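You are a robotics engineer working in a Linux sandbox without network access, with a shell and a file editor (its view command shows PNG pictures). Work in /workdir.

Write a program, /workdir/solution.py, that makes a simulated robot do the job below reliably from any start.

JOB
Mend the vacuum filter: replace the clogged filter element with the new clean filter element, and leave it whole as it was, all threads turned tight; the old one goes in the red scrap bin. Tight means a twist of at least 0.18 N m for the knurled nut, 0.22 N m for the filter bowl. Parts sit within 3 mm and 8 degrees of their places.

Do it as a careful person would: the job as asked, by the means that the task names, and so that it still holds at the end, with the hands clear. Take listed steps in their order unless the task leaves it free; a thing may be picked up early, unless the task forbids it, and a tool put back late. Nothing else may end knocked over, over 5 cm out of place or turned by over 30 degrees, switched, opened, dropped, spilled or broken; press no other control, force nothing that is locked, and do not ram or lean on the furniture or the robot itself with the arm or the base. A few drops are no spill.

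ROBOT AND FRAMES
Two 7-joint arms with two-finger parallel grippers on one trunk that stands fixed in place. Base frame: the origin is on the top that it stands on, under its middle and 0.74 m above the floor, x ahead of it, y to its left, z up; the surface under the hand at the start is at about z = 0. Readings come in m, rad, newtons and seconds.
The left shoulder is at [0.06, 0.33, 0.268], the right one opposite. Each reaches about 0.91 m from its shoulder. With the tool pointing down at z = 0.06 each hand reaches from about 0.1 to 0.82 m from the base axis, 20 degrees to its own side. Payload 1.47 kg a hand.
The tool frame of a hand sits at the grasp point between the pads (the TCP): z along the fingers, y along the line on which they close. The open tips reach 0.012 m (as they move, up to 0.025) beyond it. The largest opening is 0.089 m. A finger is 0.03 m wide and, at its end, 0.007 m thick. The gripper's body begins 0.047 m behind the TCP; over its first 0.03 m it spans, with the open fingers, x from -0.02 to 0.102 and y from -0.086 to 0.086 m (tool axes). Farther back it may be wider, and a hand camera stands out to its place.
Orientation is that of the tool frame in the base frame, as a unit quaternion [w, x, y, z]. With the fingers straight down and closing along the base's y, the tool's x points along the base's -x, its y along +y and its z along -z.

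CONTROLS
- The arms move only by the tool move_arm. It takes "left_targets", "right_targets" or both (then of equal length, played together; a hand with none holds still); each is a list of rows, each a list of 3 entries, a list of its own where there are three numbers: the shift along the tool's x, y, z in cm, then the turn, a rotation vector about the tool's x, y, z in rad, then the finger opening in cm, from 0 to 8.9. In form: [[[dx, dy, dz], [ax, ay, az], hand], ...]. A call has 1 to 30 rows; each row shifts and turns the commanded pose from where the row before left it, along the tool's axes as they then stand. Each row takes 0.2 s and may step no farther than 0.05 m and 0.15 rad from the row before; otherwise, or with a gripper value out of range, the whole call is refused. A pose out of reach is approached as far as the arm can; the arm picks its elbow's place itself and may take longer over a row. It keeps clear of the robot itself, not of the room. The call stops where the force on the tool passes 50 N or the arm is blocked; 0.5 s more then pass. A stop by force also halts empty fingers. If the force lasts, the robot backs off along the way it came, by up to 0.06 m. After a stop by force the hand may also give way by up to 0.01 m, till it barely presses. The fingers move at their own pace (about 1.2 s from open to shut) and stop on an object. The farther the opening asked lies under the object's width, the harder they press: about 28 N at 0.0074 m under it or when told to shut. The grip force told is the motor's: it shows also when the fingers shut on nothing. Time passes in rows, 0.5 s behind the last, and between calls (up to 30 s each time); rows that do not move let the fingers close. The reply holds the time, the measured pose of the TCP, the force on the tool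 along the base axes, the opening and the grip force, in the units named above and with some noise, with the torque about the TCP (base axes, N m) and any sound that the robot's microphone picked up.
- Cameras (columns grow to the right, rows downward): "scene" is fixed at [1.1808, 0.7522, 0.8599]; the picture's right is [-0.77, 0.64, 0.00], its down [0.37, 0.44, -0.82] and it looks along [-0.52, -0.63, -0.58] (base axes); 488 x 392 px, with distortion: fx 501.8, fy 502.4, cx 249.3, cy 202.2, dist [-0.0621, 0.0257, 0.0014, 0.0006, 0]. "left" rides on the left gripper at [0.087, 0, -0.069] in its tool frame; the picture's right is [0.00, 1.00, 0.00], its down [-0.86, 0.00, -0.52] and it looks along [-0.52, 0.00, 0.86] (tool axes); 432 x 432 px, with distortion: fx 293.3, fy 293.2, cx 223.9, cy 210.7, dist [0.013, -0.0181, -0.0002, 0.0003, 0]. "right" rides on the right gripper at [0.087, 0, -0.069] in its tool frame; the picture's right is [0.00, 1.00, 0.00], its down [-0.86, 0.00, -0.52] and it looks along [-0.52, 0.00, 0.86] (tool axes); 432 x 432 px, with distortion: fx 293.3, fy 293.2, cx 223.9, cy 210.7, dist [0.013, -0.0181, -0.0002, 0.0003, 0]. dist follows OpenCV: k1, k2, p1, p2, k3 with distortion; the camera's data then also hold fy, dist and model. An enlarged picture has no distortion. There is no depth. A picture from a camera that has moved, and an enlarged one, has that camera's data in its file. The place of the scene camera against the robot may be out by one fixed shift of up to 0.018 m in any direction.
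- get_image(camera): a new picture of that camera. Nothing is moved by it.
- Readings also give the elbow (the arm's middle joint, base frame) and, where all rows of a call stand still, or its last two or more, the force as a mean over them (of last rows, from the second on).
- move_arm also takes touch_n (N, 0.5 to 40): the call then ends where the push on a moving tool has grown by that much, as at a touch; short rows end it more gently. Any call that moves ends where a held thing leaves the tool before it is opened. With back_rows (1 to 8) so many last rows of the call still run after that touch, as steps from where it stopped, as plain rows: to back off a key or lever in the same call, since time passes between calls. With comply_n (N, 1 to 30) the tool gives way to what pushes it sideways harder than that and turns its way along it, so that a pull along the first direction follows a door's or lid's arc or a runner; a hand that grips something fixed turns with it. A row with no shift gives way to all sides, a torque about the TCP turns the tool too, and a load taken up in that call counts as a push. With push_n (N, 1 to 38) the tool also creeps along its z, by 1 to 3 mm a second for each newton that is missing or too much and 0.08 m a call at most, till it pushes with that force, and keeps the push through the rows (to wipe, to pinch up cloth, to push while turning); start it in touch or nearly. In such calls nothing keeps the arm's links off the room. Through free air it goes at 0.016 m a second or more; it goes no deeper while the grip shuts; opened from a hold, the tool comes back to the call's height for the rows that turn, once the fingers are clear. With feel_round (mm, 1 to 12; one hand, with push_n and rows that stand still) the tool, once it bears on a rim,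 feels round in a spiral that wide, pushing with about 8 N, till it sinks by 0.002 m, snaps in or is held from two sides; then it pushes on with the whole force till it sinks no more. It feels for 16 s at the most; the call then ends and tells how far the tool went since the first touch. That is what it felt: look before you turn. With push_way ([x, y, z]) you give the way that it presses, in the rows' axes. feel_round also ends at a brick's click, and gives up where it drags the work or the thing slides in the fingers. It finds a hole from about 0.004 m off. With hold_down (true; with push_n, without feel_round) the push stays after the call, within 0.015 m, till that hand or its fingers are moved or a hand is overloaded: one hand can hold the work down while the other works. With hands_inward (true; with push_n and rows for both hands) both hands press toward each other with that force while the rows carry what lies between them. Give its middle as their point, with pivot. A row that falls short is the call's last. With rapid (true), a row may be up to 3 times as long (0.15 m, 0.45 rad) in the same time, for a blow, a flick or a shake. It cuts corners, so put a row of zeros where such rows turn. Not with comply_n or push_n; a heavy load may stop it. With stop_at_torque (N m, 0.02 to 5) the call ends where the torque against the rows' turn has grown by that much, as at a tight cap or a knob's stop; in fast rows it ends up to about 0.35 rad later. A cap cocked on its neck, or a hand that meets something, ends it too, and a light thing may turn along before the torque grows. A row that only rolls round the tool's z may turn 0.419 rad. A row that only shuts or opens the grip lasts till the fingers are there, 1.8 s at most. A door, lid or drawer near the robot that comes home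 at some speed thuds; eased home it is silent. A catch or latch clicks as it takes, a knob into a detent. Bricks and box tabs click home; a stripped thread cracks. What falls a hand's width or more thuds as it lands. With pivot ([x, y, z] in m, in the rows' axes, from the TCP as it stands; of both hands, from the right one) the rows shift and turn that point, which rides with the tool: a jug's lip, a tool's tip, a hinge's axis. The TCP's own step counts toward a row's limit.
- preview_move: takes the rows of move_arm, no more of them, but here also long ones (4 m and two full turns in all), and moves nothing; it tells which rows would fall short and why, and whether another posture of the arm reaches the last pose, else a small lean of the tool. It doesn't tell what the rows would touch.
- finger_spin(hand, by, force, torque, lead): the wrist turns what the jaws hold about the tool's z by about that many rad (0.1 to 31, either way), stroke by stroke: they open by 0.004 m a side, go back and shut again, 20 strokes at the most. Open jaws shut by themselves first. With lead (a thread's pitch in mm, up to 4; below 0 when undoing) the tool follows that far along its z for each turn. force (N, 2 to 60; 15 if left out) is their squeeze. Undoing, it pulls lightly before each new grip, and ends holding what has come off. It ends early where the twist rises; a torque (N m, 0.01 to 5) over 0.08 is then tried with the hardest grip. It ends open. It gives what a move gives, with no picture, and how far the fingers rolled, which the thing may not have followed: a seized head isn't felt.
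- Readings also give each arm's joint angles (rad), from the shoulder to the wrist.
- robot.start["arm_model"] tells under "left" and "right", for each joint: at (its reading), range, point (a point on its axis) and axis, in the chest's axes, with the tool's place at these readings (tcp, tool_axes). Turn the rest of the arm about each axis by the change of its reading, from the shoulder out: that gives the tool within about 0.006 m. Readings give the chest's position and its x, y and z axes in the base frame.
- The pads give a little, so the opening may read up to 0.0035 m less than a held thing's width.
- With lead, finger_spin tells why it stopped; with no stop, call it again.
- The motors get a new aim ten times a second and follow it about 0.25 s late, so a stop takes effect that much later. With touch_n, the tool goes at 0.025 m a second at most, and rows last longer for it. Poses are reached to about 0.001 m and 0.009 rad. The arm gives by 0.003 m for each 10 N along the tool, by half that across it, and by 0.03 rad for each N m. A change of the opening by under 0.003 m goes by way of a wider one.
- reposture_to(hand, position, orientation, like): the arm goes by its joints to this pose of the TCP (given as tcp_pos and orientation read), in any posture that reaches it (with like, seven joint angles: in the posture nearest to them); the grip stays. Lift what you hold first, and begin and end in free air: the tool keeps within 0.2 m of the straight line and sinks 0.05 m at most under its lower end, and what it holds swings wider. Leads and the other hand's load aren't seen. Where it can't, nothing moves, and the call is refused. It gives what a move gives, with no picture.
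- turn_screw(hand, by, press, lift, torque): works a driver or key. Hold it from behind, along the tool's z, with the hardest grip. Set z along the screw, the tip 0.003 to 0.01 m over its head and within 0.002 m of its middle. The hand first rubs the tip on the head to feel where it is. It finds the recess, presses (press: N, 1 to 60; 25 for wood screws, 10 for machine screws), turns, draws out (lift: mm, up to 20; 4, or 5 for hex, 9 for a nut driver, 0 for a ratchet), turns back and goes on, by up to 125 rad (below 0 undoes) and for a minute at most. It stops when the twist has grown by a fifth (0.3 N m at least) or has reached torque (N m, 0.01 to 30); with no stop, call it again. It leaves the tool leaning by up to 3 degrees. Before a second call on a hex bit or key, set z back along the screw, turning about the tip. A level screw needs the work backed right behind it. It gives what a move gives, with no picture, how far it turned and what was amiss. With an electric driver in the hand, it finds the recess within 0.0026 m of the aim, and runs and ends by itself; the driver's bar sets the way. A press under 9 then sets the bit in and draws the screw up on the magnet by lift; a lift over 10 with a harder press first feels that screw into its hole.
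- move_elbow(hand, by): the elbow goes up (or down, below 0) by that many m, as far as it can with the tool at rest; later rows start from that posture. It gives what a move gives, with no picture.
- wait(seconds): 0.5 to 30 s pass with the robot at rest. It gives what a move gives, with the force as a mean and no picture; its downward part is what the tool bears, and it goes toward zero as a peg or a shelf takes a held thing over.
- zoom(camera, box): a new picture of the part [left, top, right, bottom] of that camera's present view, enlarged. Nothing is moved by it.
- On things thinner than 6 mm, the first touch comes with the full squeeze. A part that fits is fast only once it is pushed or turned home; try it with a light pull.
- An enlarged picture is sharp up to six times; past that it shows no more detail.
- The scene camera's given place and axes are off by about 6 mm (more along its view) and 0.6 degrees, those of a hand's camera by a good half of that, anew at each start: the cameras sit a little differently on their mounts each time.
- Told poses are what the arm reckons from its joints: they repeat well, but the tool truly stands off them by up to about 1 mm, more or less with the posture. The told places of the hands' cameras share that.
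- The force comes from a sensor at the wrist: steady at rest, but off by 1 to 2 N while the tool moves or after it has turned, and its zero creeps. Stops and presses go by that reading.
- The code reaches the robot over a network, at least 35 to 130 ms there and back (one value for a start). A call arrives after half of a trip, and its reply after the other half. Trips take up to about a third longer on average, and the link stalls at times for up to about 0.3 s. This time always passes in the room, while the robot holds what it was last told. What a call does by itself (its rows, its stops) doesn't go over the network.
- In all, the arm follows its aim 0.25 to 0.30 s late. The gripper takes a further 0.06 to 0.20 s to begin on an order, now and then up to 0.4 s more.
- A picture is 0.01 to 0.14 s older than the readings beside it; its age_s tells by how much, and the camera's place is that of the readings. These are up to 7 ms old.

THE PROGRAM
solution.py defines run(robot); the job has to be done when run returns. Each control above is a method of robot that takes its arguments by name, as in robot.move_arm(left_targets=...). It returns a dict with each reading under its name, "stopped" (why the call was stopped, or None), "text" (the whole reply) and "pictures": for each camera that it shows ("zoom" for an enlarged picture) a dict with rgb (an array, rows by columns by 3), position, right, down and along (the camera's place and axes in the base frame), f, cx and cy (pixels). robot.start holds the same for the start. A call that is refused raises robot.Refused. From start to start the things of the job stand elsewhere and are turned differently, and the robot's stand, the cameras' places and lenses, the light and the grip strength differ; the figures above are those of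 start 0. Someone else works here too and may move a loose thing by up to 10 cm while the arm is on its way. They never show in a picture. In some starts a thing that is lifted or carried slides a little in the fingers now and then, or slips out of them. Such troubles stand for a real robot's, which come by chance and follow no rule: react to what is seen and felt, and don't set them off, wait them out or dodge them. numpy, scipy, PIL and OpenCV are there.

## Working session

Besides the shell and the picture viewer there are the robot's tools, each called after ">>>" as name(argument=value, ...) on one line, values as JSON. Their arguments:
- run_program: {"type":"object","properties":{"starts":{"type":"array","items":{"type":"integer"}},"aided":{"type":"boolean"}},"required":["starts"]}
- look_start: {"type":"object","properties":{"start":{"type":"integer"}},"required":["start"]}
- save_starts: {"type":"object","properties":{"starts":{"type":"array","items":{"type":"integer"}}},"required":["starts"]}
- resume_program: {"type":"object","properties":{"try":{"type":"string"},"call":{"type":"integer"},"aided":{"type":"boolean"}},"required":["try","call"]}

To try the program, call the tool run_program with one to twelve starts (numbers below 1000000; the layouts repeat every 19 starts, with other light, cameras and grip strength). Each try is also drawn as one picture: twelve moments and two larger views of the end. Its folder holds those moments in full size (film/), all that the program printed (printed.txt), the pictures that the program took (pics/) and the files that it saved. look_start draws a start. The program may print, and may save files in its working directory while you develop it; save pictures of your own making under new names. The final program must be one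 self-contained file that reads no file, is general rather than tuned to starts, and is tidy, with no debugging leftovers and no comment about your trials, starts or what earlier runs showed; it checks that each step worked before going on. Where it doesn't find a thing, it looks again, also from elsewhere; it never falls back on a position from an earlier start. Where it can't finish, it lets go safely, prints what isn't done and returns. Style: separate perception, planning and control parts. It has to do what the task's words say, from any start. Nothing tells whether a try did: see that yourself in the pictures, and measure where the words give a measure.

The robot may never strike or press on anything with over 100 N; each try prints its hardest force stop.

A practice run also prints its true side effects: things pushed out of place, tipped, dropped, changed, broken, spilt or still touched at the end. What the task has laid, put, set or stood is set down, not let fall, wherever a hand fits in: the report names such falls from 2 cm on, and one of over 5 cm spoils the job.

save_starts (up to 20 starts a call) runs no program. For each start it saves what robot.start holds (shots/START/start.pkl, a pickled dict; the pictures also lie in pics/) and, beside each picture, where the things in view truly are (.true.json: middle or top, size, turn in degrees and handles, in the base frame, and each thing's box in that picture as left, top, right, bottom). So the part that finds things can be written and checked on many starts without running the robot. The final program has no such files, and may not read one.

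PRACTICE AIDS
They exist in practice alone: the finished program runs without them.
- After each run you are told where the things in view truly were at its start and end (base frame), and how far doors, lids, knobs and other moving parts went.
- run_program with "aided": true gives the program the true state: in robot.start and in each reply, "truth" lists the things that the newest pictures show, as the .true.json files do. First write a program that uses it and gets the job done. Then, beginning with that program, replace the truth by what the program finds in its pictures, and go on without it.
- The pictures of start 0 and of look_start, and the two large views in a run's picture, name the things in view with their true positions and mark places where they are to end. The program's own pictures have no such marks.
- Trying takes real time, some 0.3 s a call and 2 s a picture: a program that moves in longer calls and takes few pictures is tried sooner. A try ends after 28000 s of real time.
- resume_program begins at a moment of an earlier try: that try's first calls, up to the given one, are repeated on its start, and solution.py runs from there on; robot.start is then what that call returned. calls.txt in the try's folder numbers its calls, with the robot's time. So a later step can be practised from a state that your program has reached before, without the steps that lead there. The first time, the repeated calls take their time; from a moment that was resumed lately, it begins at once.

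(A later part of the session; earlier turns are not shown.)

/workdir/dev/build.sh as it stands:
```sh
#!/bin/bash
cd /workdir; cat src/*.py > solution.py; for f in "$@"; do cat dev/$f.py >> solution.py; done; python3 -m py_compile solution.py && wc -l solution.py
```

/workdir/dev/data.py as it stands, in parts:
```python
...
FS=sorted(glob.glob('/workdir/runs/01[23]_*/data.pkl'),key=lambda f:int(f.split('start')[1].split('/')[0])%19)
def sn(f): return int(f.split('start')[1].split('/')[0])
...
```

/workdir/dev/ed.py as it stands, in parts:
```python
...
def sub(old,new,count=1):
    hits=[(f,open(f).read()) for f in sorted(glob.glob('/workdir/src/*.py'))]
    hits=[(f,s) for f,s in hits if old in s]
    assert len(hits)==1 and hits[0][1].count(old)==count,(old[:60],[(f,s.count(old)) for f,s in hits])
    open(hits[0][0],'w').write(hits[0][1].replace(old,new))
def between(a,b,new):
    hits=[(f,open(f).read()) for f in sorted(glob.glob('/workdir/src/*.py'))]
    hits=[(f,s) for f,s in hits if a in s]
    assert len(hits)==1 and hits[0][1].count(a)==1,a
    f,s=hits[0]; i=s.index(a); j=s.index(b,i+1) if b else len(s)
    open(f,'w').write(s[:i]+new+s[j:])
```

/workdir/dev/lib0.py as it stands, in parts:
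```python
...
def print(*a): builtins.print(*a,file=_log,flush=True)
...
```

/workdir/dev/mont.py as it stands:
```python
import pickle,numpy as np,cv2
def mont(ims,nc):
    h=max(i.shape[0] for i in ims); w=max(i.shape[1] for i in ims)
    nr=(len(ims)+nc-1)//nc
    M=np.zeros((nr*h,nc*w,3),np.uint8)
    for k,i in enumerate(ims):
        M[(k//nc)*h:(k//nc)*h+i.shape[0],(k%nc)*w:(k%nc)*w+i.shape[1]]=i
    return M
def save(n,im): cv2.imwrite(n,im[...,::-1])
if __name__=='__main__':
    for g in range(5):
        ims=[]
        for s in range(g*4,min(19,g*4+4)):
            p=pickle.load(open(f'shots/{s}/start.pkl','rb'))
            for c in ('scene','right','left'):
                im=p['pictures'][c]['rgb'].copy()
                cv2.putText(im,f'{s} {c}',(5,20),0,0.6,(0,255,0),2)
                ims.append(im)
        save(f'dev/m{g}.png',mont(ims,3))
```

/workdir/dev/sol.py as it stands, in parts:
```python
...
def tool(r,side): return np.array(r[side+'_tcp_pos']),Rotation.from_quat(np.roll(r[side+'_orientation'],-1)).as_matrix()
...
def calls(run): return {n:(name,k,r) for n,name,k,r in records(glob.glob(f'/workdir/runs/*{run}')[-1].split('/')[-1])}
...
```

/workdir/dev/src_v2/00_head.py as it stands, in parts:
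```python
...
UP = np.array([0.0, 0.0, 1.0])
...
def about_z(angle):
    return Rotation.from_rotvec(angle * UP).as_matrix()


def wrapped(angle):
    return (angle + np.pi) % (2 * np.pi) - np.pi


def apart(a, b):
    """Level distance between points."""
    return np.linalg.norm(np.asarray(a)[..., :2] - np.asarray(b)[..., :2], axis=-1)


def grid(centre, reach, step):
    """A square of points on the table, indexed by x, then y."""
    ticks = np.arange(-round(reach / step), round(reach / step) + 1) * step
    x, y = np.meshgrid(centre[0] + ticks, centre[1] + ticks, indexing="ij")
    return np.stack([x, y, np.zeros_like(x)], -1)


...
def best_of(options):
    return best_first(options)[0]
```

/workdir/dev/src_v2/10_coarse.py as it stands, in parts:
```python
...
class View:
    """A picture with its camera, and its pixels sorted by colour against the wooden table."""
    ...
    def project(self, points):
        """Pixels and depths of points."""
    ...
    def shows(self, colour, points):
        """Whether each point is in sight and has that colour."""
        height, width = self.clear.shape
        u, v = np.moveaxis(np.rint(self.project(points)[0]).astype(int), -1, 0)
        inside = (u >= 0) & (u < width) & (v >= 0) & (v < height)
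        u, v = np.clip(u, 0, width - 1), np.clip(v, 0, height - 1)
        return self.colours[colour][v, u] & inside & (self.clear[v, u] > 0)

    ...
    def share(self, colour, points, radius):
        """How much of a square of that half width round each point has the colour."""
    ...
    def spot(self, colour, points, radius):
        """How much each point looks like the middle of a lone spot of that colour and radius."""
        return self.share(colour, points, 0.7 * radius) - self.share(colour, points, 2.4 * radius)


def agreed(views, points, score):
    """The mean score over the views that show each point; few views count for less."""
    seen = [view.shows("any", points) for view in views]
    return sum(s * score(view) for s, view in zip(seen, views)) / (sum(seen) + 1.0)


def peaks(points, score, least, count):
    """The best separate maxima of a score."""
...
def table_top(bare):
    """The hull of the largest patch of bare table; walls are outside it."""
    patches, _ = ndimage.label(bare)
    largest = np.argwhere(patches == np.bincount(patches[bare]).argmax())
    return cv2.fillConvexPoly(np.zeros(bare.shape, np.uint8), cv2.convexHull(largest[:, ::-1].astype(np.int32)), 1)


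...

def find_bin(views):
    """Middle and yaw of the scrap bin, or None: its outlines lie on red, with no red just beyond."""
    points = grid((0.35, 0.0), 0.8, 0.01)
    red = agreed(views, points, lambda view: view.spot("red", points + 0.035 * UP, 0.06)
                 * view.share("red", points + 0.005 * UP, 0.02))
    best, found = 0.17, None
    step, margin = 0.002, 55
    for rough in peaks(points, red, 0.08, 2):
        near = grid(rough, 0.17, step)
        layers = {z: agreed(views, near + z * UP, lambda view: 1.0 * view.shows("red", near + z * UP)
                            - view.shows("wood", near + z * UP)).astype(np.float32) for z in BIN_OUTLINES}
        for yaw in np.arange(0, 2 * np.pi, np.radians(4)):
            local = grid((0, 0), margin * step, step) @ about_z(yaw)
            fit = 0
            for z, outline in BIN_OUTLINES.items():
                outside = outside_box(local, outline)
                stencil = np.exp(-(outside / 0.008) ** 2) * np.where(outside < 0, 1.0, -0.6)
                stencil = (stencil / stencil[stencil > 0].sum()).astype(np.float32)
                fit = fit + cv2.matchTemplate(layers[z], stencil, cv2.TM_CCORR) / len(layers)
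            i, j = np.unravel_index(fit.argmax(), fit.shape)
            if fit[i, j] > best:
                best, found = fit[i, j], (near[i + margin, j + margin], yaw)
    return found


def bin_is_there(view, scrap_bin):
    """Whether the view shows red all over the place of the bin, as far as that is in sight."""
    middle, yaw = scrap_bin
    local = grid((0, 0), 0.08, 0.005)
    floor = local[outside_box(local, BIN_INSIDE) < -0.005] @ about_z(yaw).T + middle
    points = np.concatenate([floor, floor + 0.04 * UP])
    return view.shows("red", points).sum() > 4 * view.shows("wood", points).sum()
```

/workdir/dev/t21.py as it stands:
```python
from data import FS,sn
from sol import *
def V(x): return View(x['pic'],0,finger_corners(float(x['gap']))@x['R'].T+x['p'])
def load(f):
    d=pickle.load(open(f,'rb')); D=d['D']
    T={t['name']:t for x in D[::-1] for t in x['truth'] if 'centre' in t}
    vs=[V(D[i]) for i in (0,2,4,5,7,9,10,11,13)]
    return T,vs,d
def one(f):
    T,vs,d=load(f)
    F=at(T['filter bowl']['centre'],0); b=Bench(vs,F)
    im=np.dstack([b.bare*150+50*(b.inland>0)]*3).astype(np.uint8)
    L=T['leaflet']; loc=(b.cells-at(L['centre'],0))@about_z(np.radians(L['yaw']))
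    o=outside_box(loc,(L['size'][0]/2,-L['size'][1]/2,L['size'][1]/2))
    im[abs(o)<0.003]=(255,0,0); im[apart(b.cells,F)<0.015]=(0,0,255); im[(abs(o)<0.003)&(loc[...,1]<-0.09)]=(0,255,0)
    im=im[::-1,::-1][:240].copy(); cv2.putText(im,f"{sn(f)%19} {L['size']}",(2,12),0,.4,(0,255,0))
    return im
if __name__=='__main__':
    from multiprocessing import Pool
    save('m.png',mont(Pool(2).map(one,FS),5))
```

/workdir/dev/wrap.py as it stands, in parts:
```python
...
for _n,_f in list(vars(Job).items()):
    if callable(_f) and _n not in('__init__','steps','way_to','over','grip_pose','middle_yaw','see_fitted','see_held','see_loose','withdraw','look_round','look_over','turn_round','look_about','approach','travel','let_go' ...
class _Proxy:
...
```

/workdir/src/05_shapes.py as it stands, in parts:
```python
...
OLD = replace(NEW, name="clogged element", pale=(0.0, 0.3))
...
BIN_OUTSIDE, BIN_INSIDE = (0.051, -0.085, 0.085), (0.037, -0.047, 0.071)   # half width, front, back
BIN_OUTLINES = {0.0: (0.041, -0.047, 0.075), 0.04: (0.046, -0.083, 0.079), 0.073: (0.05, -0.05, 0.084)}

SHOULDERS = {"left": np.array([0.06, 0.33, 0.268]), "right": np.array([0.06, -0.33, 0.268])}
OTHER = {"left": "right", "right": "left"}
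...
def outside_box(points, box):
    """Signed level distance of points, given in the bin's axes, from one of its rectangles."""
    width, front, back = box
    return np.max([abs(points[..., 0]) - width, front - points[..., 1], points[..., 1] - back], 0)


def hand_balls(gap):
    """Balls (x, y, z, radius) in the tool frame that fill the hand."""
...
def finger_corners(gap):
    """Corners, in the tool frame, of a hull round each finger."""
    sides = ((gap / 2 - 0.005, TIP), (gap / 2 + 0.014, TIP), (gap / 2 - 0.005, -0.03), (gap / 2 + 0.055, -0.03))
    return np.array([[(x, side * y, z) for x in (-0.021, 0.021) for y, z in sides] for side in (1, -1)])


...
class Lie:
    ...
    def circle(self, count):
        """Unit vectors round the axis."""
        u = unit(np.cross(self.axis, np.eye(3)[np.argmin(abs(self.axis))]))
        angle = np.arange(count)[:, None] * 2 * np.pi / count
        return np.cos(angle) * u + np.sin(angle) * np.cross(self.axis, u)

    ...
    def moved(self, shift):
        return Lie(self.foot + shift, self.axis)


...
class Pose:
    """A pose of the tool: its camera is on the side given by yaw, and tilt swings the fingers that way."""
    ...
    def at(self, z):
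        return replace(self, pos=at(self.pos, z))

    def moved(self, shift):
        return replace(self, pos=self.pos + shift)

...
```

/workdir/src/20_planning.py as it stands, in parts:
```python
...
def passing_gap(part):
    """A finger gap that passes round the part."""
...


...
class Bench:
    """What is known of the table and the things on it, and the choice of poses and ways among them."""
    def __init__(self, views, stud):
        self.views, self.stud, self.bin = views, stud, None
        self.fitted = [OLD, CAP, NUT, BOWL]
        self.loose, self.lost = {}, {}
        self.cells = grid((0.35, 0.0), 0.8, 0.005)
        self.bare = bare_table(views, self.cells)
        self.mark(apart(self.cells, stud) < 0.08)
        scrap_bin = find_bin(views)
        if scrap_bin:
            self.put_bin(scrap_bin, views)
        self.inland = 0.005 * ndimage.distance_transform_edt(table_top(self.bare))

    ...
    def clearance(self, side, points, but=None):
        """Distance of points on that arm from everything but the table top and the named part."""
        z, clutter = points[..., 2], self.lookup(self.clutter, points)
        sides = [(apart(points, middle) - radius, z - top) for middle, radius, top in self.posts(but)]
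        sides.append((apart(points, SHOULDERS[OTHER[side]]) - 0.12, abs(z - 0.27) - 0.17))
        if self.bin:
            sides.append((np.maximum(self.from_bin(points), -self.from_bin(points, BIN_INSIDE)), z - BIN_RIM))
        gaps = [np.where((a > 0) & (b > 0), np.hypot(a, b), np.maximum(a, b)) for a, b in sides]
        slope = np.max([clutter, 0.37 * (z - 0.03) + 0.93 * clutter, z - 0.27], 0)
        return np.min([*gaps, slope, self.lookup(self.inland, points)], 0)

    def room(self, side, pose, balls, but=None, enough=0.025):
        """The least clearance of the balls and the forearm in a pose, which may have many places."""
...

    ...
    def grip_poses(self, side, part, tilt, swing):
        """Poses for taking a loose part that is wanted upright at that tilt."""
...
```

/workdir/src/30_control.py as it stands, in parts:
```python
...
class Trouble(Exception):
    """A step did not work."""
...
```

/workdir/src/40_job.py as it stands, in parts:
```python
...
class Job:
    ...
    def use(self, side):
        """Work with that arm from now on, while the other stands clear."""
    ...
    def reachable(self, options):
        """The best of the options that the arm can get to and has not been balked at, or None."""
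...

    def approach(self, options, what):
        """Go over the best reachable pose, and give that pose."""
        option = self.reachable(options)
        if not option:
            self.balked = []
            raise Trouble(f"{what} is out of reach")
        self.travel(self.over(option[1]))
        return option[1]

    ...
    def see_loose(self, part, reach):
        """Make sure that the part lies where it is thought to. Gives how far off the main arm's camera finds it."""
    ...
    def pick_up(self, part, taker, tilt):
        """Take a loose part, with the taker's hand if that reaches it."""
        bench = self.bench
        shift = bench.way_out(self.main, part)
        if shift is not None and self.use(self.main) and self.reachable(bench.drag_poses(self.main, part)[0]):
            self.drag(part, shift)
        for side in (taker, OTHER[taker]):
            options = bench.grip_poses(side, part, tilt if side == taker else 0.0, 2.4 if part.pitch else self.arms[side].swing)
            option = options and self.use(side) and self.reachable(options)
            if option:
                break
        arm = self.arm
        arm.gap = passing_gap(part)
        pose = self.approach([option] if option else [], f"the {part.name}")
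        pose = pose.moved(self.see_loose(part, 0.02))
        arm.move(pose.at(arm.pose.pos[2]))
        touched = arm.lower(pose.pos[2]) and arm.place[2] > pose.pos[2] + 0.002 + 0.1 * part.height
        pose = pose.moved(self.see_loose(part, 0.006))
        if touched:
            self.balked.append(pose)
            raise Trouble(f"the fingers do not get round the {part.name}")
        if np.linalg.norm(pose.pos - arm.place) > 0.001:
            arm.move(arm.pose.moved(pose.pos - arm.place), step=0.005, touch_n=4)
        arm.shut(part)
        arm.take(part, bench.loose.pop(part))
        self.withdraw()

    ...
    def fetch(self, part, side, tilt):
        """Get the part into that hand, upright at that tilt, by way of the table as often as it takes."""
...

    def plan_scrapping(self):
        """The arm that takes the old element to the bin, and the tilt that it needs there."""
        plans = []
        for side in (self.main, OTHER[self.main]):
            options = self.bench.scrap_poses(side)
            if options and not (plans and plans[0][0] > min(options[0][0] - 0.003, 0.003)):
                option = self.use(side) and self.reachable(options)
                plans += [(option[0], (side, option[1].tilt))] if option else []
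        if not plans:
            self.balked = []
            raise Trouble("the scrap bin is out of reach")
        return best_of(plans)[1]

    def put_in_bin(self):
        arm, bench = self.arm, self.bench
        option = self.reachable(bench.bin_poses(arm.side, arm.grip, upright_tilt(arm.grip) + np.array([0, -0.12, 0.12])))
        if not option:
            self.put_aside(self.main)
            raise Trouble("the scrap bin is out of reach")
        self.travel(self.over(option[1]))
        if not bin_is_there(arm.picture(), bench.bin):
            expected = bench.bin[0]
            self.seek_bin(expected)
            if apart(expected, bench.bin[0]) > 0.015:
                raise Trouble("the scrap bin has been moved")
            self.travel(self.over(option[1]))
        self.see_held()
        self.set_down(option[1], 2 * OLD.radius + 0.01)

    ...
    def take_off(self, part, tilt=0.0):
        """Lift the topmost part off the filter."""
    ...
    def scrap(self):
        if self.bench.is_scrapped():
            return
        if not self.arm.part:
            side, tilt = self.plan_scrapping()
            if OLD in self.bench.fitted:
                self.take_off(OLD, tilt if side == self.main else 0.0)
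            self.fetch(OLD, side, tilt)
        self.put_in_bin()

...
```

View /workdir/dev/m.png

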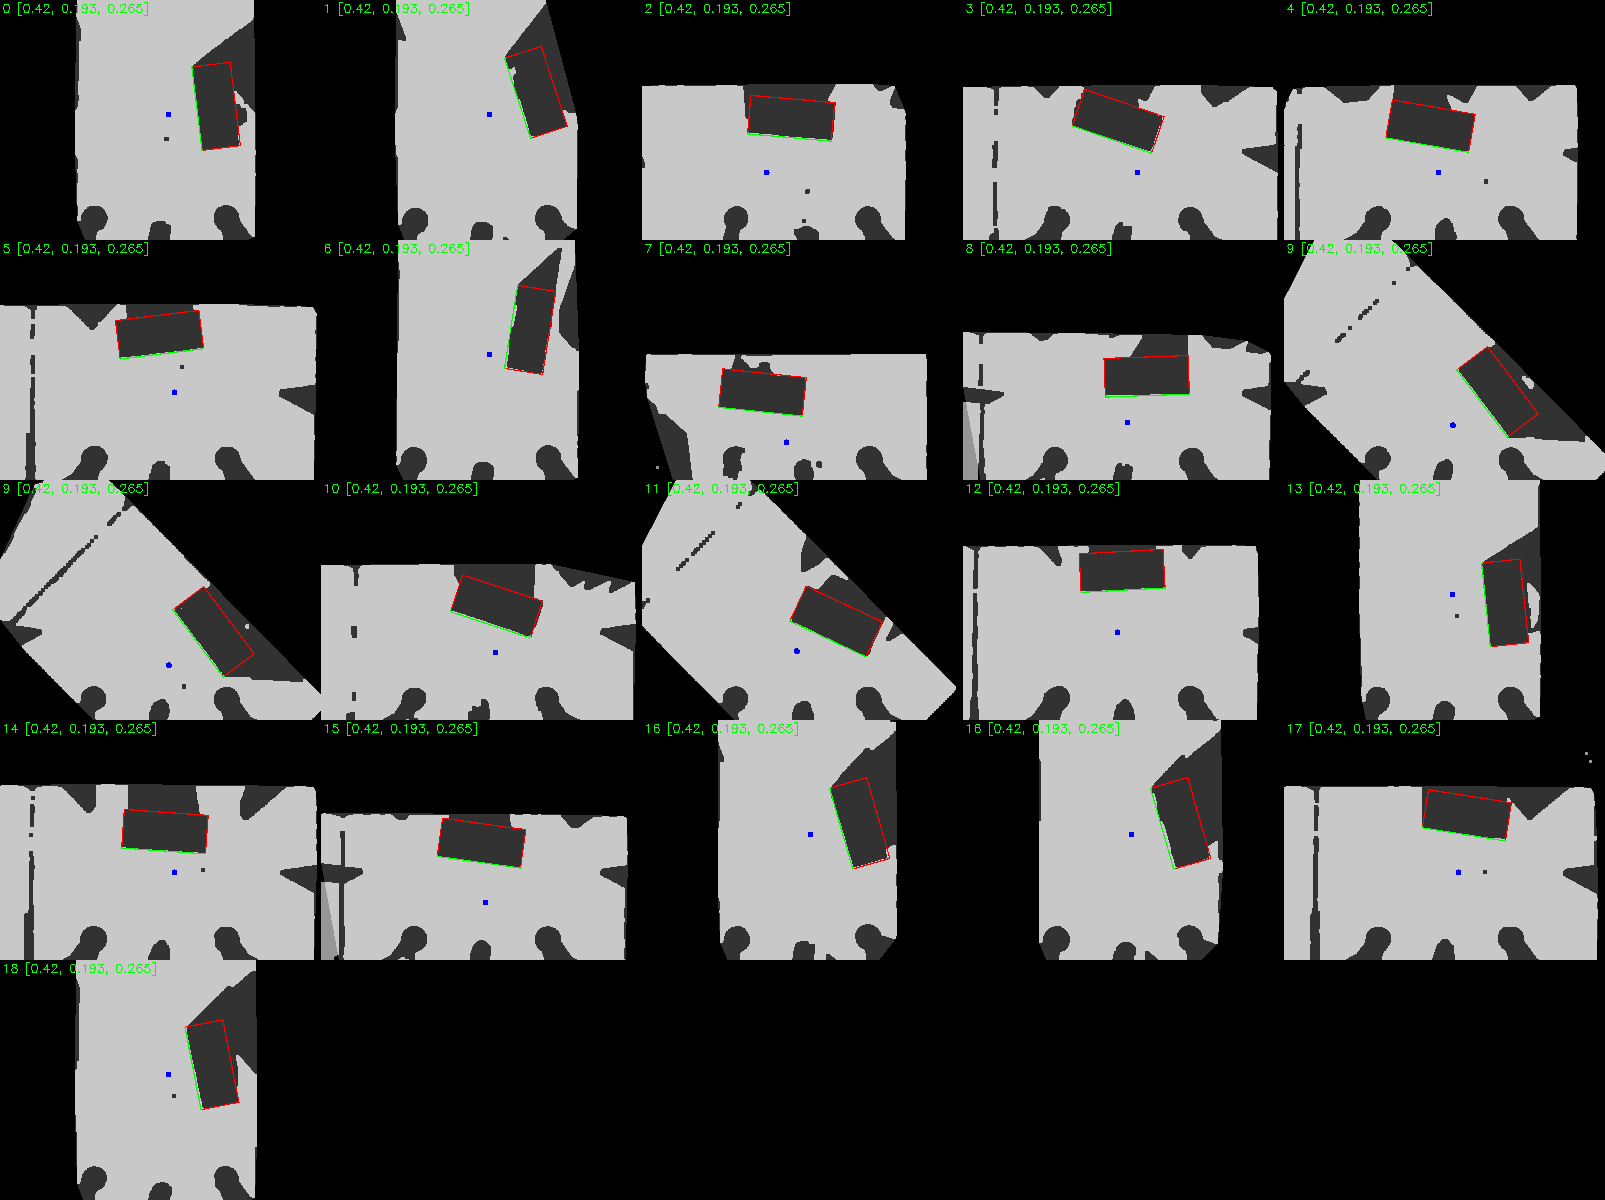

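```bash
cd /workdir/dev && cat ed.py && python3 - <<'E'
from ed import *
between('def find_bin(views):','def bin_is_there','''def match_outlines(cells, layers, outlines):
    """Fit, place and yaw at which the rectangles best enclose the positive cells of their layers."""
    step = apart(cells[0, 0], cells[0, 1])
    margin = int(max(np.hypot(width, max(-front, back)) for width, front, back in outlines) / step) + 7
    best = -np.inf, None
    for yaw in np.arange(0, 2 * np.pi, np.radians(4)):
        local = grid((0, 0), margin * step, step) @ about_z(yaw)
        fit = 0
        for layer, outline in zip(layers, outlines):
            outside = outside_box(local, outline)
            stencil = np.exp(-(outside / (4 * step)) ** 2) * np.where(outside < 0, 1.0, -0.6)
            stencil /= len(layers) * stencil[stencil > 0].sum()
            fit = fit + cv2.matchTemplate(np.float32(layer), np.float32(stencil), cv2.TM_CCORR)
        i, j = np.unravel_index(fit.argmax(), fit.shape)
        best = best_of([best, (fit[i, j], (cells[i + margin, j + margin], yaw))])
    return best


def find_bin(views):
    """Middle and yaw of the scrap bin, or None: its outlines lie on red, with no red just beyond."""
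    def redness(points):
        return agreed(views, points, lambda view: 1.0 * view.shows("red", points) - view.shows("wood", points))

    table = grid((0.35, 0.0), 0.8, 0.01)
    red = agreed(views, table, lambda view: view.spot("red", table + 0.035 * UP, 0.06)
                 * view.share("red", table + 0.005 * UP, 0.02))
    fits = [(0.17, None)]
    for rough in peaks(table, red, 0.08, 2):
        cells = grid(rough, 0.17, 0.002)
        fits.append(match_outlines(cells, [redness(cells + z * UP) for z in BIN_OUTLINES], BIN_OUTLINES.values()))
    return best_of(fits)[1]


def find_leaflet(cells, bare, stud):
    """Middle and yaw of the leaflet's stand, which faces the filter, from the patch of table that it hides; or None."""
    hidden = np.where(bare, -1.0, table_top(bare))
    found = best_of([(0.4, None), match_outlines(cells, [hidden], [LEAFLET])])[1]
    if found and (stud - found[0]) @ about_z(found[1])[:, 1] > 0:
        return found[0], found[1] + np.pi
    return found


''')
sub('''SHOULDERS = {"left"''','''LEAFLET, LEAFLET_TOP, LEAFLET_LEAN = (0.21, -0.097, 0.097), 0.27, 0.44

SHOULDERS = {"left"''')
sub('''0.073: (0.05, -0.05, 0.084)}

LEAFLET,''','''0.073: (0.05, -0.05, 0.084)}
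LEAFLET,''')
sub('''        self.inland = 0.005''','''        self.leaflet = find_leaflet(self.cells, self.bare, stud)
        self.inland = 0.005''')
sub('''        gaps = [np.where((a > 0)''','''        if self.leaflet:
            local = (points - self.leaflet[0]) @ about_z(self.leaflet[1])
            before = np.sin(LEAFLET_LEAN) * z - np.cos(LEAFLET_LEAN) * (local[..., 1] - LEAFLET[1])
            sides.append((outside_box(local, LEAFLET) - 0.005, np.maximum(before, z - LEAFLET_TOP)))
        gaps = [np.where((a > 0)''')
E
grep -n "def bin_is_there" -B3 ../src/10_coarse.py
cat > t22.py <<'E'
from t21 import *
def one(f):
    T,vs,d=load(f)
    F=at(T['filter bowl']['centre'],0); out=[]
    for v in (vs[:6],vs):
        t=time.time(); b=Bench(v,F); t=time.time()-t
        L=T['leaflet']; fit=match_outlines(b.cells,[np.where(b.bare,-1.0,table_top(b.bare))],[LEAFLET])[0]
        out.append((round(float(fit),2),b.leaflet and ((1e3*(b.leaflet[0]-at(L['centre'],0))@about_z(np.radians(L['yaw'])))[:2].round().tolist(),round(np.degrees(wrapped(b.leaflet[1]-np.radians(L['yaw']))))),round(t,1)))
    B=T.get('red scrap bin')
    return sn(f)%19,out,b.bin and B and ((1e3*(b.bin[0]-B['centre']))[:2].round().tolist(),round(np.degrees(wrapped(b.bin[1]-np.radians(B['yaw'])))))
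if __name__=='__main__':
    from multiprocessing import Pool
    for r in Pool(2).map(one,FS): print(*r)
E
python3 t22.py
```

```text
import glob
def sub(old,new,count=1):
    hits=[(f,open(f).read()) for f in sorted(glob.glob('/workdir/src/*.py'))]
    hits=[(f,s) for f,s in hits if old in s]
    assert len(hits)==1 and hits[0][1].count(old)==count,(old[:60],[(f,s.count(old)) for f,s in hits])
    open(hits[0][0],'w').write(hits[0][1].replace(old,new))
def between(a,b,new):
    hits=[(f,open(f).read()) for f in sorted(glob.glob('/workdir/src/*.py'))]
    hits=[(f,s) for f,s in hits if a in s]
    assert len(hits)==1 and hits[0][1].count(a)==1,a
    f,s=hits[0]; i=s.index(a); j=s.index(b,i+1) if b else len(s)
    open(f,'w').write(s[:i]+new+s[j:])
156-    return found
157-
158-
159:def bin_is_there(view, scrap_bin):
0 [(1.04, ([1.0, 2.0], 1), 2.2), (1.05, ([1.0, 2.0], 1), 2.5)] ([-7.0, -4.0], 2)
1 [(0.87, ([-1.0, 9.0], -2), 2.2), (0.84, ([-3.0, 4.0], 2), 2.5)] ([0.0, -0.0], 3)
2 [(1.0, ([7.0, 5.0], -1), 2.1), (1.01, ([6.0, 10.0], -1), 1.9)] ([4.0, -3.0], -1)
3 [(1.16, ([-4.0, 3.0], 1), 2.2), (1.12, ([-4.0, 3.0], 1), 2.4)] ([3.0, -4.0], 5)
4 [(1.28, ([-1.0, 3.0], 0), 2.4), (1.28, ([-1.0, 3.0], 0), 2.9)] ([6.0, -5.0], 3)
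5 [(1.16, ([1.0, 6.0], -1), 2.1), (1.17, ([1.0, 6.0], -1), 2.3)] ([3.0, 1.0], -2)
6 [(1.1, ([-7.0, 1.0], 1), 1.7), (1.11, ([-7.0, 1.0], 1), 2.2)] ([-3.0, 0.0], 1)
7 [(1.29, ([0.0, -0.0], 0), 1.9), (1.28, ([0.0, -0.0], 0), 2.0)] ([6.0, -7.0], 2)
8 [(1.18, ([-1.0, 4.0], 0), 1.8), (1.18, ([-1.0, 4.0], 0), 2.0)] ([4.0, 1.0], 0)
9 [(0.93, ([1.0, 5.0], -1), 1.7), (0.92, ([-3.0, 8.0], -1), 2.0)] ([-1.0, -7.0], 2)
9 [(0.97, ([1.0, 5.0], -1), 1.7), (0.95, ([1.0, 5.0], -1), 2.1)] ([-1.0, -7.0], 2)
10 [(1.1, ([3.0, 6.0], 0), 1.8), (1.05, ([3.0, 6.0], 0), 2.1)] ([7.0, -2.0], -2)
11 [(1.19, ([6.0, 3.0], -1), 1.9), (1.19, ([6.0, 3.0], -1), 2.3)] ([-2.0, -4.0], 0)
12 [(1.16, ([2.0, 2.0], -1), 2.1), (1.14, ([2.0, 2.0], -1), 2.3)] ([3.0, -5.0], 0)
13 [(0.99, ([-2.0, 2.0], -2), 2.1), (1.02, ([-1.0, 7.0], -2), 2.3)] ([-2.0, -4.0], 3)
14 [(1.11, ([3.0, 6.0], -2), 1.9), (1.11, ([3.0, 6.0], -2), 2.2)] ([5.0, 3.0], -3)
15 [(1.14, ([-0.0, 3.0], -2), 2.1), (1.15, ([-0.0, 3.0], -2), 2.4)] ([5.0, 4.0], -1)
16 [(0.96, ([-4.0, 0.0], 0), 2.1), (0.94, ([-8.0, 6.0], 0), 2.3)] ([-4.0, -3.0], -1)
16 [(0.87, ([-5.0, 16.0], 0), 1.8), (0.85, ([-6.0, 11.0], 0), 2.3)] ([-4.0, -5.0], -1)
17 [(0.95, ([-3.0, 4.0], -1), 2.0), (0.97, ([-3.0, 4.0], -1), 2.3)] ([1.0, 3.0], 0)
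18 [(1.03, ([1.0, 8.0], 1), 2.1), (1.05, ([1.0, 8.0], 1), 2.4)] ([-5.0, -9.0], 1)
```

```bash
cd /workdir/dev && cat > t23.py <<'E'
from sol import *
C=calls('030_start217')
def V(n):
    cam=C[n][1]['camera']; m=n-1
    while cam+'_tcp_pos' not in C[m][2]: m-=1
    p,R=tool(C[m][2],cam); return View(C[n][2]['pictures'][cam],0,finger_corners(0.089)@R.T+p)
vs=[V(n) for n in C if C[n][0]=='get_image'][:9]
b=Bench(vs,np.array([.24,-.02,0])); print(b.leaflet); b.fitted=[]
L=b.leaflet
for n in range(150,245):
    r=C[n][2]
    if C[n][0] in('move_arm','reposture_to'):
        p,R=tool(r,'right'); pose=Pose(p,np.arctan2(R[1,0],R[0,0])); balls=hand_balls(r['right_finger_gap'])[:6]
        b.leaflet=L; a=b.room('right',pose,balls); b.leaflet=None; c=b.room('right',pose,balls)
        if a<0.012: print(n,p,round(pose.yaw,2),round(a,3),round(c,3),r['right_elbow'])
ims=[]
for v in [View(C[0][2]['pictures']['scene'])]+vs[:6]:
    im=v.rgb.copy()
    P=np.array([(x,-0.0965+z*np.tan(LEAFLET_LEAN),z) for x,z in((-.21,0),(.21,0),(.21,.265),(-.21,.265))])@about_z(np.radians(-88)).T+[.471,-.115,0]
    P=np.concatenate([np.linspace(P[i-1],P[i],40) for i in range(4)]); px,d=v.project(P)
    for (u,w),dd in zip(px,d):
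        if dd>0.02 and abs(u)<1e4 and abs(w)<1e4: cv2.circle(im,(int(u),int(w)),1,(255,0,0),-1)
    ims.append(cv2.resize(im,(400,400)))
save('m.png',mont(ims,4))
E
python3 t23.py
```

```text
(array([ 0.475, -0.115,  0.   ]), np.float64(4.747295565424576))
186 [ 0.192 -0.131  0.059] 1.88 -0.004 -0.004 [0.0169, -0.4052, 0.553]
188 [ 0.192 -0.131  0.059] 1.88 -0.004 -0.004 [0.0169, -0.4052, 0.553]
231 [0.466 0.14  0.217] -1.24 -0.006 0.025 [0.1942, -0.1871, 0.4923]
233 [0.484 0.155 0.125] 1.16 0.002 0.025 [0.221, -0.167, 0.4592]
235 [0.483 0.155 0.125] 1.16 0.002 0.025 [0.2212, -0.1681, 0.459]
236 [0.483 0.155 0.027] 1.16 -0.013 0.025 [0.235, -0.1481, 0.4259]
238 [0.483 0.155 0.027] 1.16 -0.013 0.025 [0.235, -0.1481, 0.4259]
239 [0.483 0.155 0.128] 1.16 0.004 0.025 [0.218, -0.1659, 0.4599]
```

View /workdir/dev/m.png

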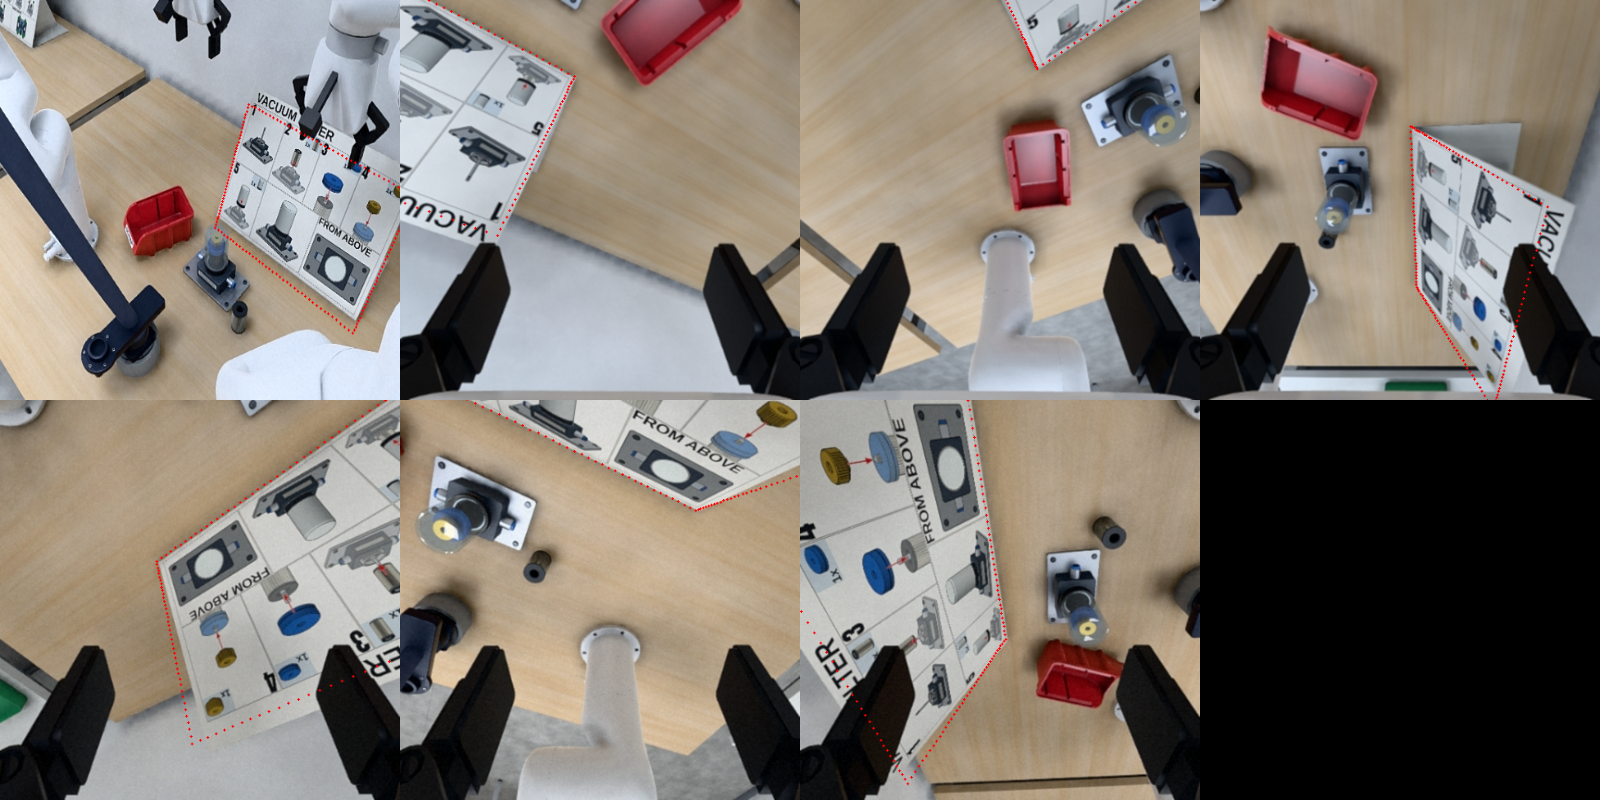

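```bash
cd /workdir/dev && python3 - <<'E'
from ed import *
sub('0.27, 0.44\n','0.27, 0.49\n')
sub('''    def approach(self, options, what):''','''    def choose_arm(self, first, plan, margin, what, enough=1.0):
        """An arm and its best reachable option of the plan: the first arm, unless the other's is better by the margin."""
        chosen = None
        for side in (first, OTHER[first]):
            options = [option for option in plan(side) if not chosen or option[0] > chosen[1][0] + margin]
            option = options and self.use(side) and self.reachable(options)
            chosen = (side, option) if option else chosen
            if option and option[0] > enough:
                break
        if not chosen:
            self.balked = []
            raise Trouble(f"{what} is out of reach")
        return chosen

    def approach(self, options, what):''')
between('''        for side in (taker, OTHER[taker]):''','''        pose = pose.moved(self.see_loose(part, 0.02))''','''        side, option = self.choose_arm(taker, lambda side: bench.grip_poses(
            side, part, tilt * (side == taker), 2.4 if part.pitch else self.arms[side].swing), 0.028, f"the {part.name}")
        arm = self.use(side)
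        arm.gap = passing_gap(part)
        pose = self.approach([option], f"the {part.name}")
''')
between('    def plan_scrapping(self):','    def put_in_bin','')
sub('''            side, tilt = self.plan_scrapping()
            if OLD in self.bench.fitted:
                self.take_off(OLD, tilt if side == self.main else 0.0)
            self.fetch(OLD, side, tilt)''','''            side, (_, pose) = self.choose_arm(self.main, self.bench.scrap_poses, 0.003, "the scrap bin", enough=0.003)
            if OLD in self.bench.fitted:
                self.take_off(OLD, pose.tilt * (side == self.main))
            self.fetch(OLD, side, pose.tilt)''')
sub("with the taker's hand if that reaches it.","with the taker's hand if that can get at it.")
E
sed -i "s/'attempt','use'/'attempt','choose_arm','use'/" wrap.py; ./build.sh wrap
```

```text
1748 solution.py
```

>>> run_program(starts=[219,221,222,223,224,225,226,227,216,212])

```text
start 219: the program ran to its end; ended at 777 s after 425 calls; force stops 0; side effects: none; picture: runs/032_start219/film.png
truly, at the start (base frame, m): clean filter element middle [0.24, -0.178, 0.028], turned 14.0 degrees; baffle cap middle [0.29, -0.07, 0.1], turned -90.0 degrees; knurled nut middle [0.29, -0.07, 0.114], turned -90.0 degrees; filter bowl middle [0.29, -0.07, 0.088], turned -90.0 degrees; clogged filter element middle [0.29, -0.07, 0.07], turned -90.0 degrees; red scrap bin top [0.228, 0.152, 0.003], turned -90.0 degrees; leaflet middle [0.52, -0.075, 0.133], turned -108.0 degrees; red scrap bin middle [0.215, 0.152, 0.038], turned -90.0 degrees
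truly, at the end (base frame, m): clean filter element middle [0.24, -0.178, 0.028], turned 14.0 degrees; baffle cap middle [0.179, 0.01, 0.006], turned 124.0 degrees; knurled nut middle [0.126, -0.087, 0.008], turned -48.0 degrees; filter bowl middle [0.34, -0.391, 0.046], turned -2.0 degrees; clogged filter element middle [0.258, 0.081, 0.028], turned 15.0 degrees; red scrap bin top [0.231, 0.147, 0.003], turned -94.0 degrees; red scrap bin middle [0.217, 0.148, 0.038], turned -94.0 degrees; leaflet middle [0.52, -0.075, 0.133], turned -108.0 degrees
!! set_down Lost('the knurled nut slipped out of the fingers')
!! put_in_bin Lost('the clogged element slipped out of the fingers')
!! pick_up Trouble('the fingers do not get round the clogged element')
!! pick_up Lost('the clogged element is not between the fingers')
!! pick_up Lost('the clogged element is not where it was')
!! pick_up Lost('the clogged element is not where it was')
!! pick_up Lost('the clogged element is not where it was')
!! pick_up Lost('the clogged element is not where it was')
!! pick_up Lost('the clogged element is not where it was')
Stopped because the clogged element is not where it was. Not done: put the clogged element in the bin; fit the clean element; fit the baffle cap; fit the knurled nut; fit the filter bowl; take the hand away.

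start 221: the program ran to its end; ended at 586 s after 373 calls; force stops 0; side effects: none; picture: runs/032_start221/film.png
truly, at the start (base frame, m): clean filter element middle [0.351, -0.197, 0.028], turned 36.0 degrees; baffle cap middle [0.39, 0.03, 0.1], turned -90.0 degrees; knurled nut middle [0.39, 0.03, 0.114], turned -90.0 degrees; filter bowl middle [0.39, 0.03, 0.088], turned -90.0 degrees; clogged filter element middle [0.39, 0.03, 0.07], turned -90.0 degrees; red scrap bin top [0.263, 0.193, 0.003], turned -128.0 degrees; red scrap bin middle [0.253, 0.201, 0.038], turned -128.0 degrees; leaflet middle [0.698, 0.007, 0.133], turned -87.0 degrees
truly, at the end (base frame, m): clean filter element middle [0.39, 0.03, 0.07], turned 58.0 degrees; baffle cap middle [0.39, 0.031, 0.1], turned -90.0 degrees; knurled nut middle [0.39, 0.03, 0.114], turned 129.0 degrees; filter bowl middle [0.39, 0.03, 0.088], turned 47.0 degrees; clogged filter element middle [0.27, 0.19, 0.031], turned 143.0 degrees; red scrap bin top [0.263, 0.193, 0.003], turned -128.0 degrees; red scrap bin middle [0.253, 0.201, 0.038], turned -128.0 degrees; leaflet middle [0.698, 0.007, 0.133], turned -87.0 degrees
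!! pick_up Lost('the knurled nut slipped out of the fingers')
The element is changed, nut and bowl are tight, and the old element is in the bin.

start 222: the program ran to its end; ended at 523 s after 342 calls; force stops 0; side effects: none; picture: runs/032_start222/film.png
truly, at the start (base frame, m): clean filter element middle [0.471, -0.062, 0.028], turned -112.0 degrees; baffle cap middle [0.58, -0.04, 0.1], turned 180.0 degrees; knurled nut middle [0.58, -0.04, 0.114], turned 180.0 degrees; filter bowl middle [0.58, -0.04, 0.088], turned 180.0 degrees; clogged filter element middle [0.58, -0.04, 0.07], turned -180.0 degrees; red scrap bin top [0.749, 0.053, 0.003], turned -159.0 degrees; leaflet middle [0.538, -0.303, 0.133], turned -174.0 degrees
truly, at the end (base frame, m): clean filter element middle [0.58, -0.04, 0.07], turned -104.0 degrees; baffle cap middle [0.58, -0.04, 0.1], turned 139.0 degrees; knurled nut middle [0.58, -0.04, 0.114], turned 22.0 degrees; filter bowl middle [0.58, -0.04, 0.088], turned -47.0 degrees; clogged filter element middle [0.741, 0.049, 0.031], turned -23.0 degrees; red scrap bin top [0.749, 0.053, 0.003], turned -159.0 degrees; red scrap bin middle [0.744, 0.066, 0.038], turned -159.0 degrees; leaflet middle [0.538, -0.303, 0.133], turned -174.0 degrees
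The element is changed, nut and bowl are tight, and the old element is in the bin.

start 223: the program ran to its end; ended at 515 s after 326 calls; force stops 0; side effects: none; picture: runs/032_start223/film.png
truly, at the start (base frame, m): clean filter element middle [0.402, -0.211, 0.028], turned 16.0 degrees; baffle cap middle [0.39, -0.07, 0.1], turned -90.0 degrees; knurled nut middle [0.39, -0.07, 0.114], turned -90.0 degrees; filter bowl middle [0.39, -0.07, 0.088], turned -90.0 degrees; clogged filter element middle [0.39, -0.07, 0.07], turned -90.0 degrees; red scrap bin top [0.268, 0.176, 0.003], turned -93.0 degrees; red scrap bin middle [0.255, 0.177, 0.038], turned -93.0 degrees; leaflet middle [0.594, -0.022, 0.133], turned -94.0 degrees
truly, at the end (base frame, m): clean filter element middle [0.39, -0.07, 0.07], turned 38.0 degrees; baffle cap middle [0.39, -0.07, 0.1], turned -176.0 degrees; knurled nut middle [0.39, -0.07, 0.114], turned 116.0 degrees; filter bowl middle [0.39, -0.07, 0.088], turned 57.0 degrees; clogged filter element middle [0.276, 0.172, 0.031], turned -100.0 degrees; red scrap bin top [0.268, 0.176, 0.003], turned -93.0 degrees; leaflet middle [0.594, -0.022, 0.133], turned -94.0 degrees; red scrap bin middle [0.255, 0.177, 0.038], turned -93.0 degrees
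The element is changed, nut and bowl are tight, and the old element is in the bin.

start 224: the program ran to its end; ended at 530 s after 340 calls; force stops 0; side effects: none; picture: runs/032_start224/film.png
truly, at the start (base frame, m): clean filter element middle [0.204, -0.167, 0.028], turned 8.0 degrees; baffle cap middle [0.24, -0.02, 0.1], turned -90.0 degrees; knurled nut middle [0.24, -0.02, 0.114], turned -90.0 degrees; filter bowl middle [0.24, -0.02, 0.088], turned -90.0 degrees; clogged filter element middle [0.24, -0.02, 0.07], turned -90.0 degrees; leaflet middle [0.537, 0.0, 0.133], turned -98.0 degrees; red scrap bin middle [0.173, 0.17, 0.038], turned -87.0 degrees
truly, at the end (base frame, m): clean filter element middle [0.24, -0.02, 0.07], turned -19.0 degrees; baffle cap middle [0.24, -0.02, 0.1], turned 163.0 degrees; knurled nut middle [0.24, -0.02, 0.114], turned 102.0 degrees; filter bowl middle [0.24, -0.02, 0.088], turned 58.0 degrees; clogged filter element middle [0.189, 0.166, 0.031], turned 69.0 degrees; red scrap bin top [0.186, 0.17, 0.003], turned -87.0 degrees; red scrap bin middle [0.173, 0.17, 0.038], turned -87.0 degrees; leaflet middle [0.537, 0.0, 0.133], turned -98.0 degrees
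The element is changed, nut and bowl are tight, and the old element is in the bin.

start 225: the program ran to its end; ended at 494 s after 327 calls; force stops 0; side effects: none; picture: runs/032_start225/film.png
truly, at the start (base frame, m): clean filter element middle [0.481, -0.087, 0.028], turned 172.0 degrees; baffle cap middle [0.58, -0.04, 0.1], turned 180.0 degrees; knurled nut middle [0.58, -0.04, 0.114], turned 180.0 degrees; filter bowl middle [0.58, -0.04, 0.088], turned 180.0 degrees; clogged filter element middle [0.58, -0.04, 0.07], turned -180.0 degrees; red scrap bin top [0.751, 0.065, 0.003], turned -159.0 degrees; leaflet middle [0.636, -0.286, 0.133], turned -164.0 degrees
truly, at the end (base frame, m): clean filter element middle [0.58, -0.04, 0.07], turned 36.0 degrees; baffle cap middle [0.58, -0.039, 0.1], turned -21.0 degrees; knurled nut middle [0.58, -0.04, 0.114], turned -28.0 degrees; filter bowl middle [0.58, -0.04, 0.088], turned -46.0 degrees; clogged filter element middle [0.761, 0.066, 0.031], turned 162.0 degrees; red scrap bin top [0.751, 0.065, 0.003], turned -159.0 degrees; red scrap bin middle [0.746, 0.077, 0.038], turned -159.0 degrees; leaflet middle [0.636, -0.286, 0.133], turned -164.0 degrees
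The element is changed, nut and bowl are tight, and the old element is in the bin.

start 226: the program ran to its end; ended at 516 s after 341 calls; force stops 0; side effects: none; picture: runs/032_start226/film.png
truly, at the start (base frame, m): clean filter element middle [0.392, -0.205, 0.028], turned 96.0 degrees; baffle cap middle [0.39, -0.07, 0.1], turned -90.0 degrees; knurled nut middle [0.39, -0.07, 0.114], turned -90.0 degrees; filter bowl middle [0.39, -0.07, 0.088], turned -90.0 degrees; clogged filter element middle [0.39, -0.07, 0.07], turned -90.0 degrees; red scrap bin top [0.33, 0.196, 0.003], turned -56.0 degrees; red scrap bin middle [0.319, 0.189, 0.038], turned -56.0 degrees; leaflet middle [0.676, -0.113, 0.133], turned -99.0 degrees
truly, at the end (base frame, m): clean filter element middle [0.39, -0.07, 0.07], turned 105.0 degrees; baffle cap middle [0.39, -0.07, 0.1], turned -56.0 degrees; knurled nut middle [0.39, -0.07, 0.114], turned 114.0 degrees; filter bowl middle [0.39, -0.07, 0.088], turned 52.0 degrees; clogged filter element middle [0.334, 0.196, 0.031], turned 127.0 degrees; red scrap bin top [0.33, 0.196, 0.003], turned -56.0 degrees; leaflet middle [0.676, -0.113, 0.133], turned -99.0 degrees; red scrap bin middle [0.319, 0.189, 0.038], turned -56.0 degrees
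The element is changed, nut and bowl are tight, and the old element is in the bin.

start 227: the program ran to its end; ended at 578 s after 370 calls; force stops 0; side effects: none; picture: runs/032_start227/film.png
truly, at the start (base frame, m): clean filter element middle [0.47, -0.062, 0.028], turned -159.0 degrees; baffle cap middle [0.58, -0.04, 0.1], turned 180.0 degrees; knurled nut middle [0.58, -0.04, 0.114], turned 180.0 degrees; filter bowl middle [0.58, -0.04, 0.088], turned 180.0 degrees; clogged filter element middle [0.58, -0.04, 0.07], turned -180.0 degrees; red scrap bin top [0.861, 0.05, 0.003], turned 163.0 degrees; leaflet middle [0.629, -0.257, 0.133], turned -169.0 degrees
truly, at the end (base frame, m): clean filter element middle [0.58, -0.04, 0.07], turned -175.0 degrees; baffle cap middle [0.58, -0.04, 0.1], turned -118.0 degrees; knurled nut middle [0.58, -0.04, 0.114], turned 123.0 degrees; filter bowl middle [0.58, -0.04, 0.088], turned -50.0 degrees; clogged filter element middle [0.867, 0.039, 0.031], turned 111.0 degrees; red scrap bin top [0.861, 0.05, 0.003], turned 163.0 degrees; leaflet middle [0.629, -0.257, 0.133], turned -169.0 degrees; red scrap bin middle [0.865, 0.063, 0.038], turned 163.0 degrees
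!! pick_up Lost('the knurled nut is not where it was')
The element is changed, nut and bowl are tight, and the old element is in the bin.

start 216: the program ran to its end; ended at 720 s after 414 calls; force stops 0; side effects: none; picture: runs/032_start216/film.png
truly, at the start (base frame, m): clean filter element middle [0.031, -0.082, 0.028], turned 27.0 degrees; baffle cap middle [0.14, 0.08, 0.1], turned -90.0 degrees; knurled nut middle [0.14, 0.08, 0.114], turned -90.0 degrees; filter bowl middle [0.14, 0.08, 0.088], turned -90.0 degrees; clogged filter element middle [0.14, 0.08, 0.07], turned -90.0 degrees; leaflet middle [0.39, 0.2, 0.133], turned -96.0 degrees
truly, at the end (base frame, m): clean filter element middle [0.14, 0.08, 0.07], turned 17.0 degrees; baffle cap middle [0.141, 0.08, 0.1], turned -89.0 degrees; knurled nut middle [0.14, 0.08, 0.114], turned 122.0 degrees; filter bowl middle [0.14, 0.08, 0.088], turned 60.0 degrees; clogged filter element middle [0.029, 0.212, 0.031], turned 173.0 degrees; red scrap bin top [0.021, 0.201, 0.003], turned -82.0 degrees; red scrap bin middle [0.008, 0.199, 0.038], turned -82.0 degrees; leaflet middle [0.39, 0.2, 0.133], turned -96.0 degrees
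The element is changed, nut and bowl are tight, and the old element is in the bin.

start 212: the program ran to its end; ended at 697 s after 433 calls; force stops 0; side effects: none; picture: runs/032_start212/film.png
truly, at the start (base frame, m): clean filter element middle [0.163, -0.254, 0.028], turned -131.0 degrees; baffle cap middle [0.29, -0.07, 0.1], turned -90.0 degrees; knurled nut middle [0.29, -0.07, 0.114], turned -90.0 degrees; filter bowl middle [0.29, -0.07, 0.088], turned -90.0 degrees; clogged filter element middle [0.29, -0.07, 0.07], turned -90.0 degrees; leaflet middle [0.546, 0.027, 0.133], turned -109.0 degrees; red scrap bin middle [0.227, 0.222, 0.038], turned -117.0 degrees
truly, at the end (base frame, m): clean filter element middle [0.29, -0.07, 0.07], turned -176.0 degrees; baffle cap middle [0.289, -0.07, 0.1], turned -89.0 degrees; knurled nut middle [0.29, -0.07, 0.114], turned 124.0 degrees; filter bowl middle [0.29, -0.07, 0.088], turned 61.0 degrees; clogged filter element middle [0.248, 0.207, 0.031], turned 150.0 degrees; red scrap bin top [0.238, 0.216, 0.003], turned -117.0 degrees; leaflet middle [0.546, 0.027, 0.133], turned -109.0 degrees; red scrap bin middle [0.227, 0.222, 0.038], turned -117.0 degrees
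!! put_aside Lost('the clean element slipped out of the fingers')
The element is changed, nut and bowl are tight, and the old element is in the bin.
```

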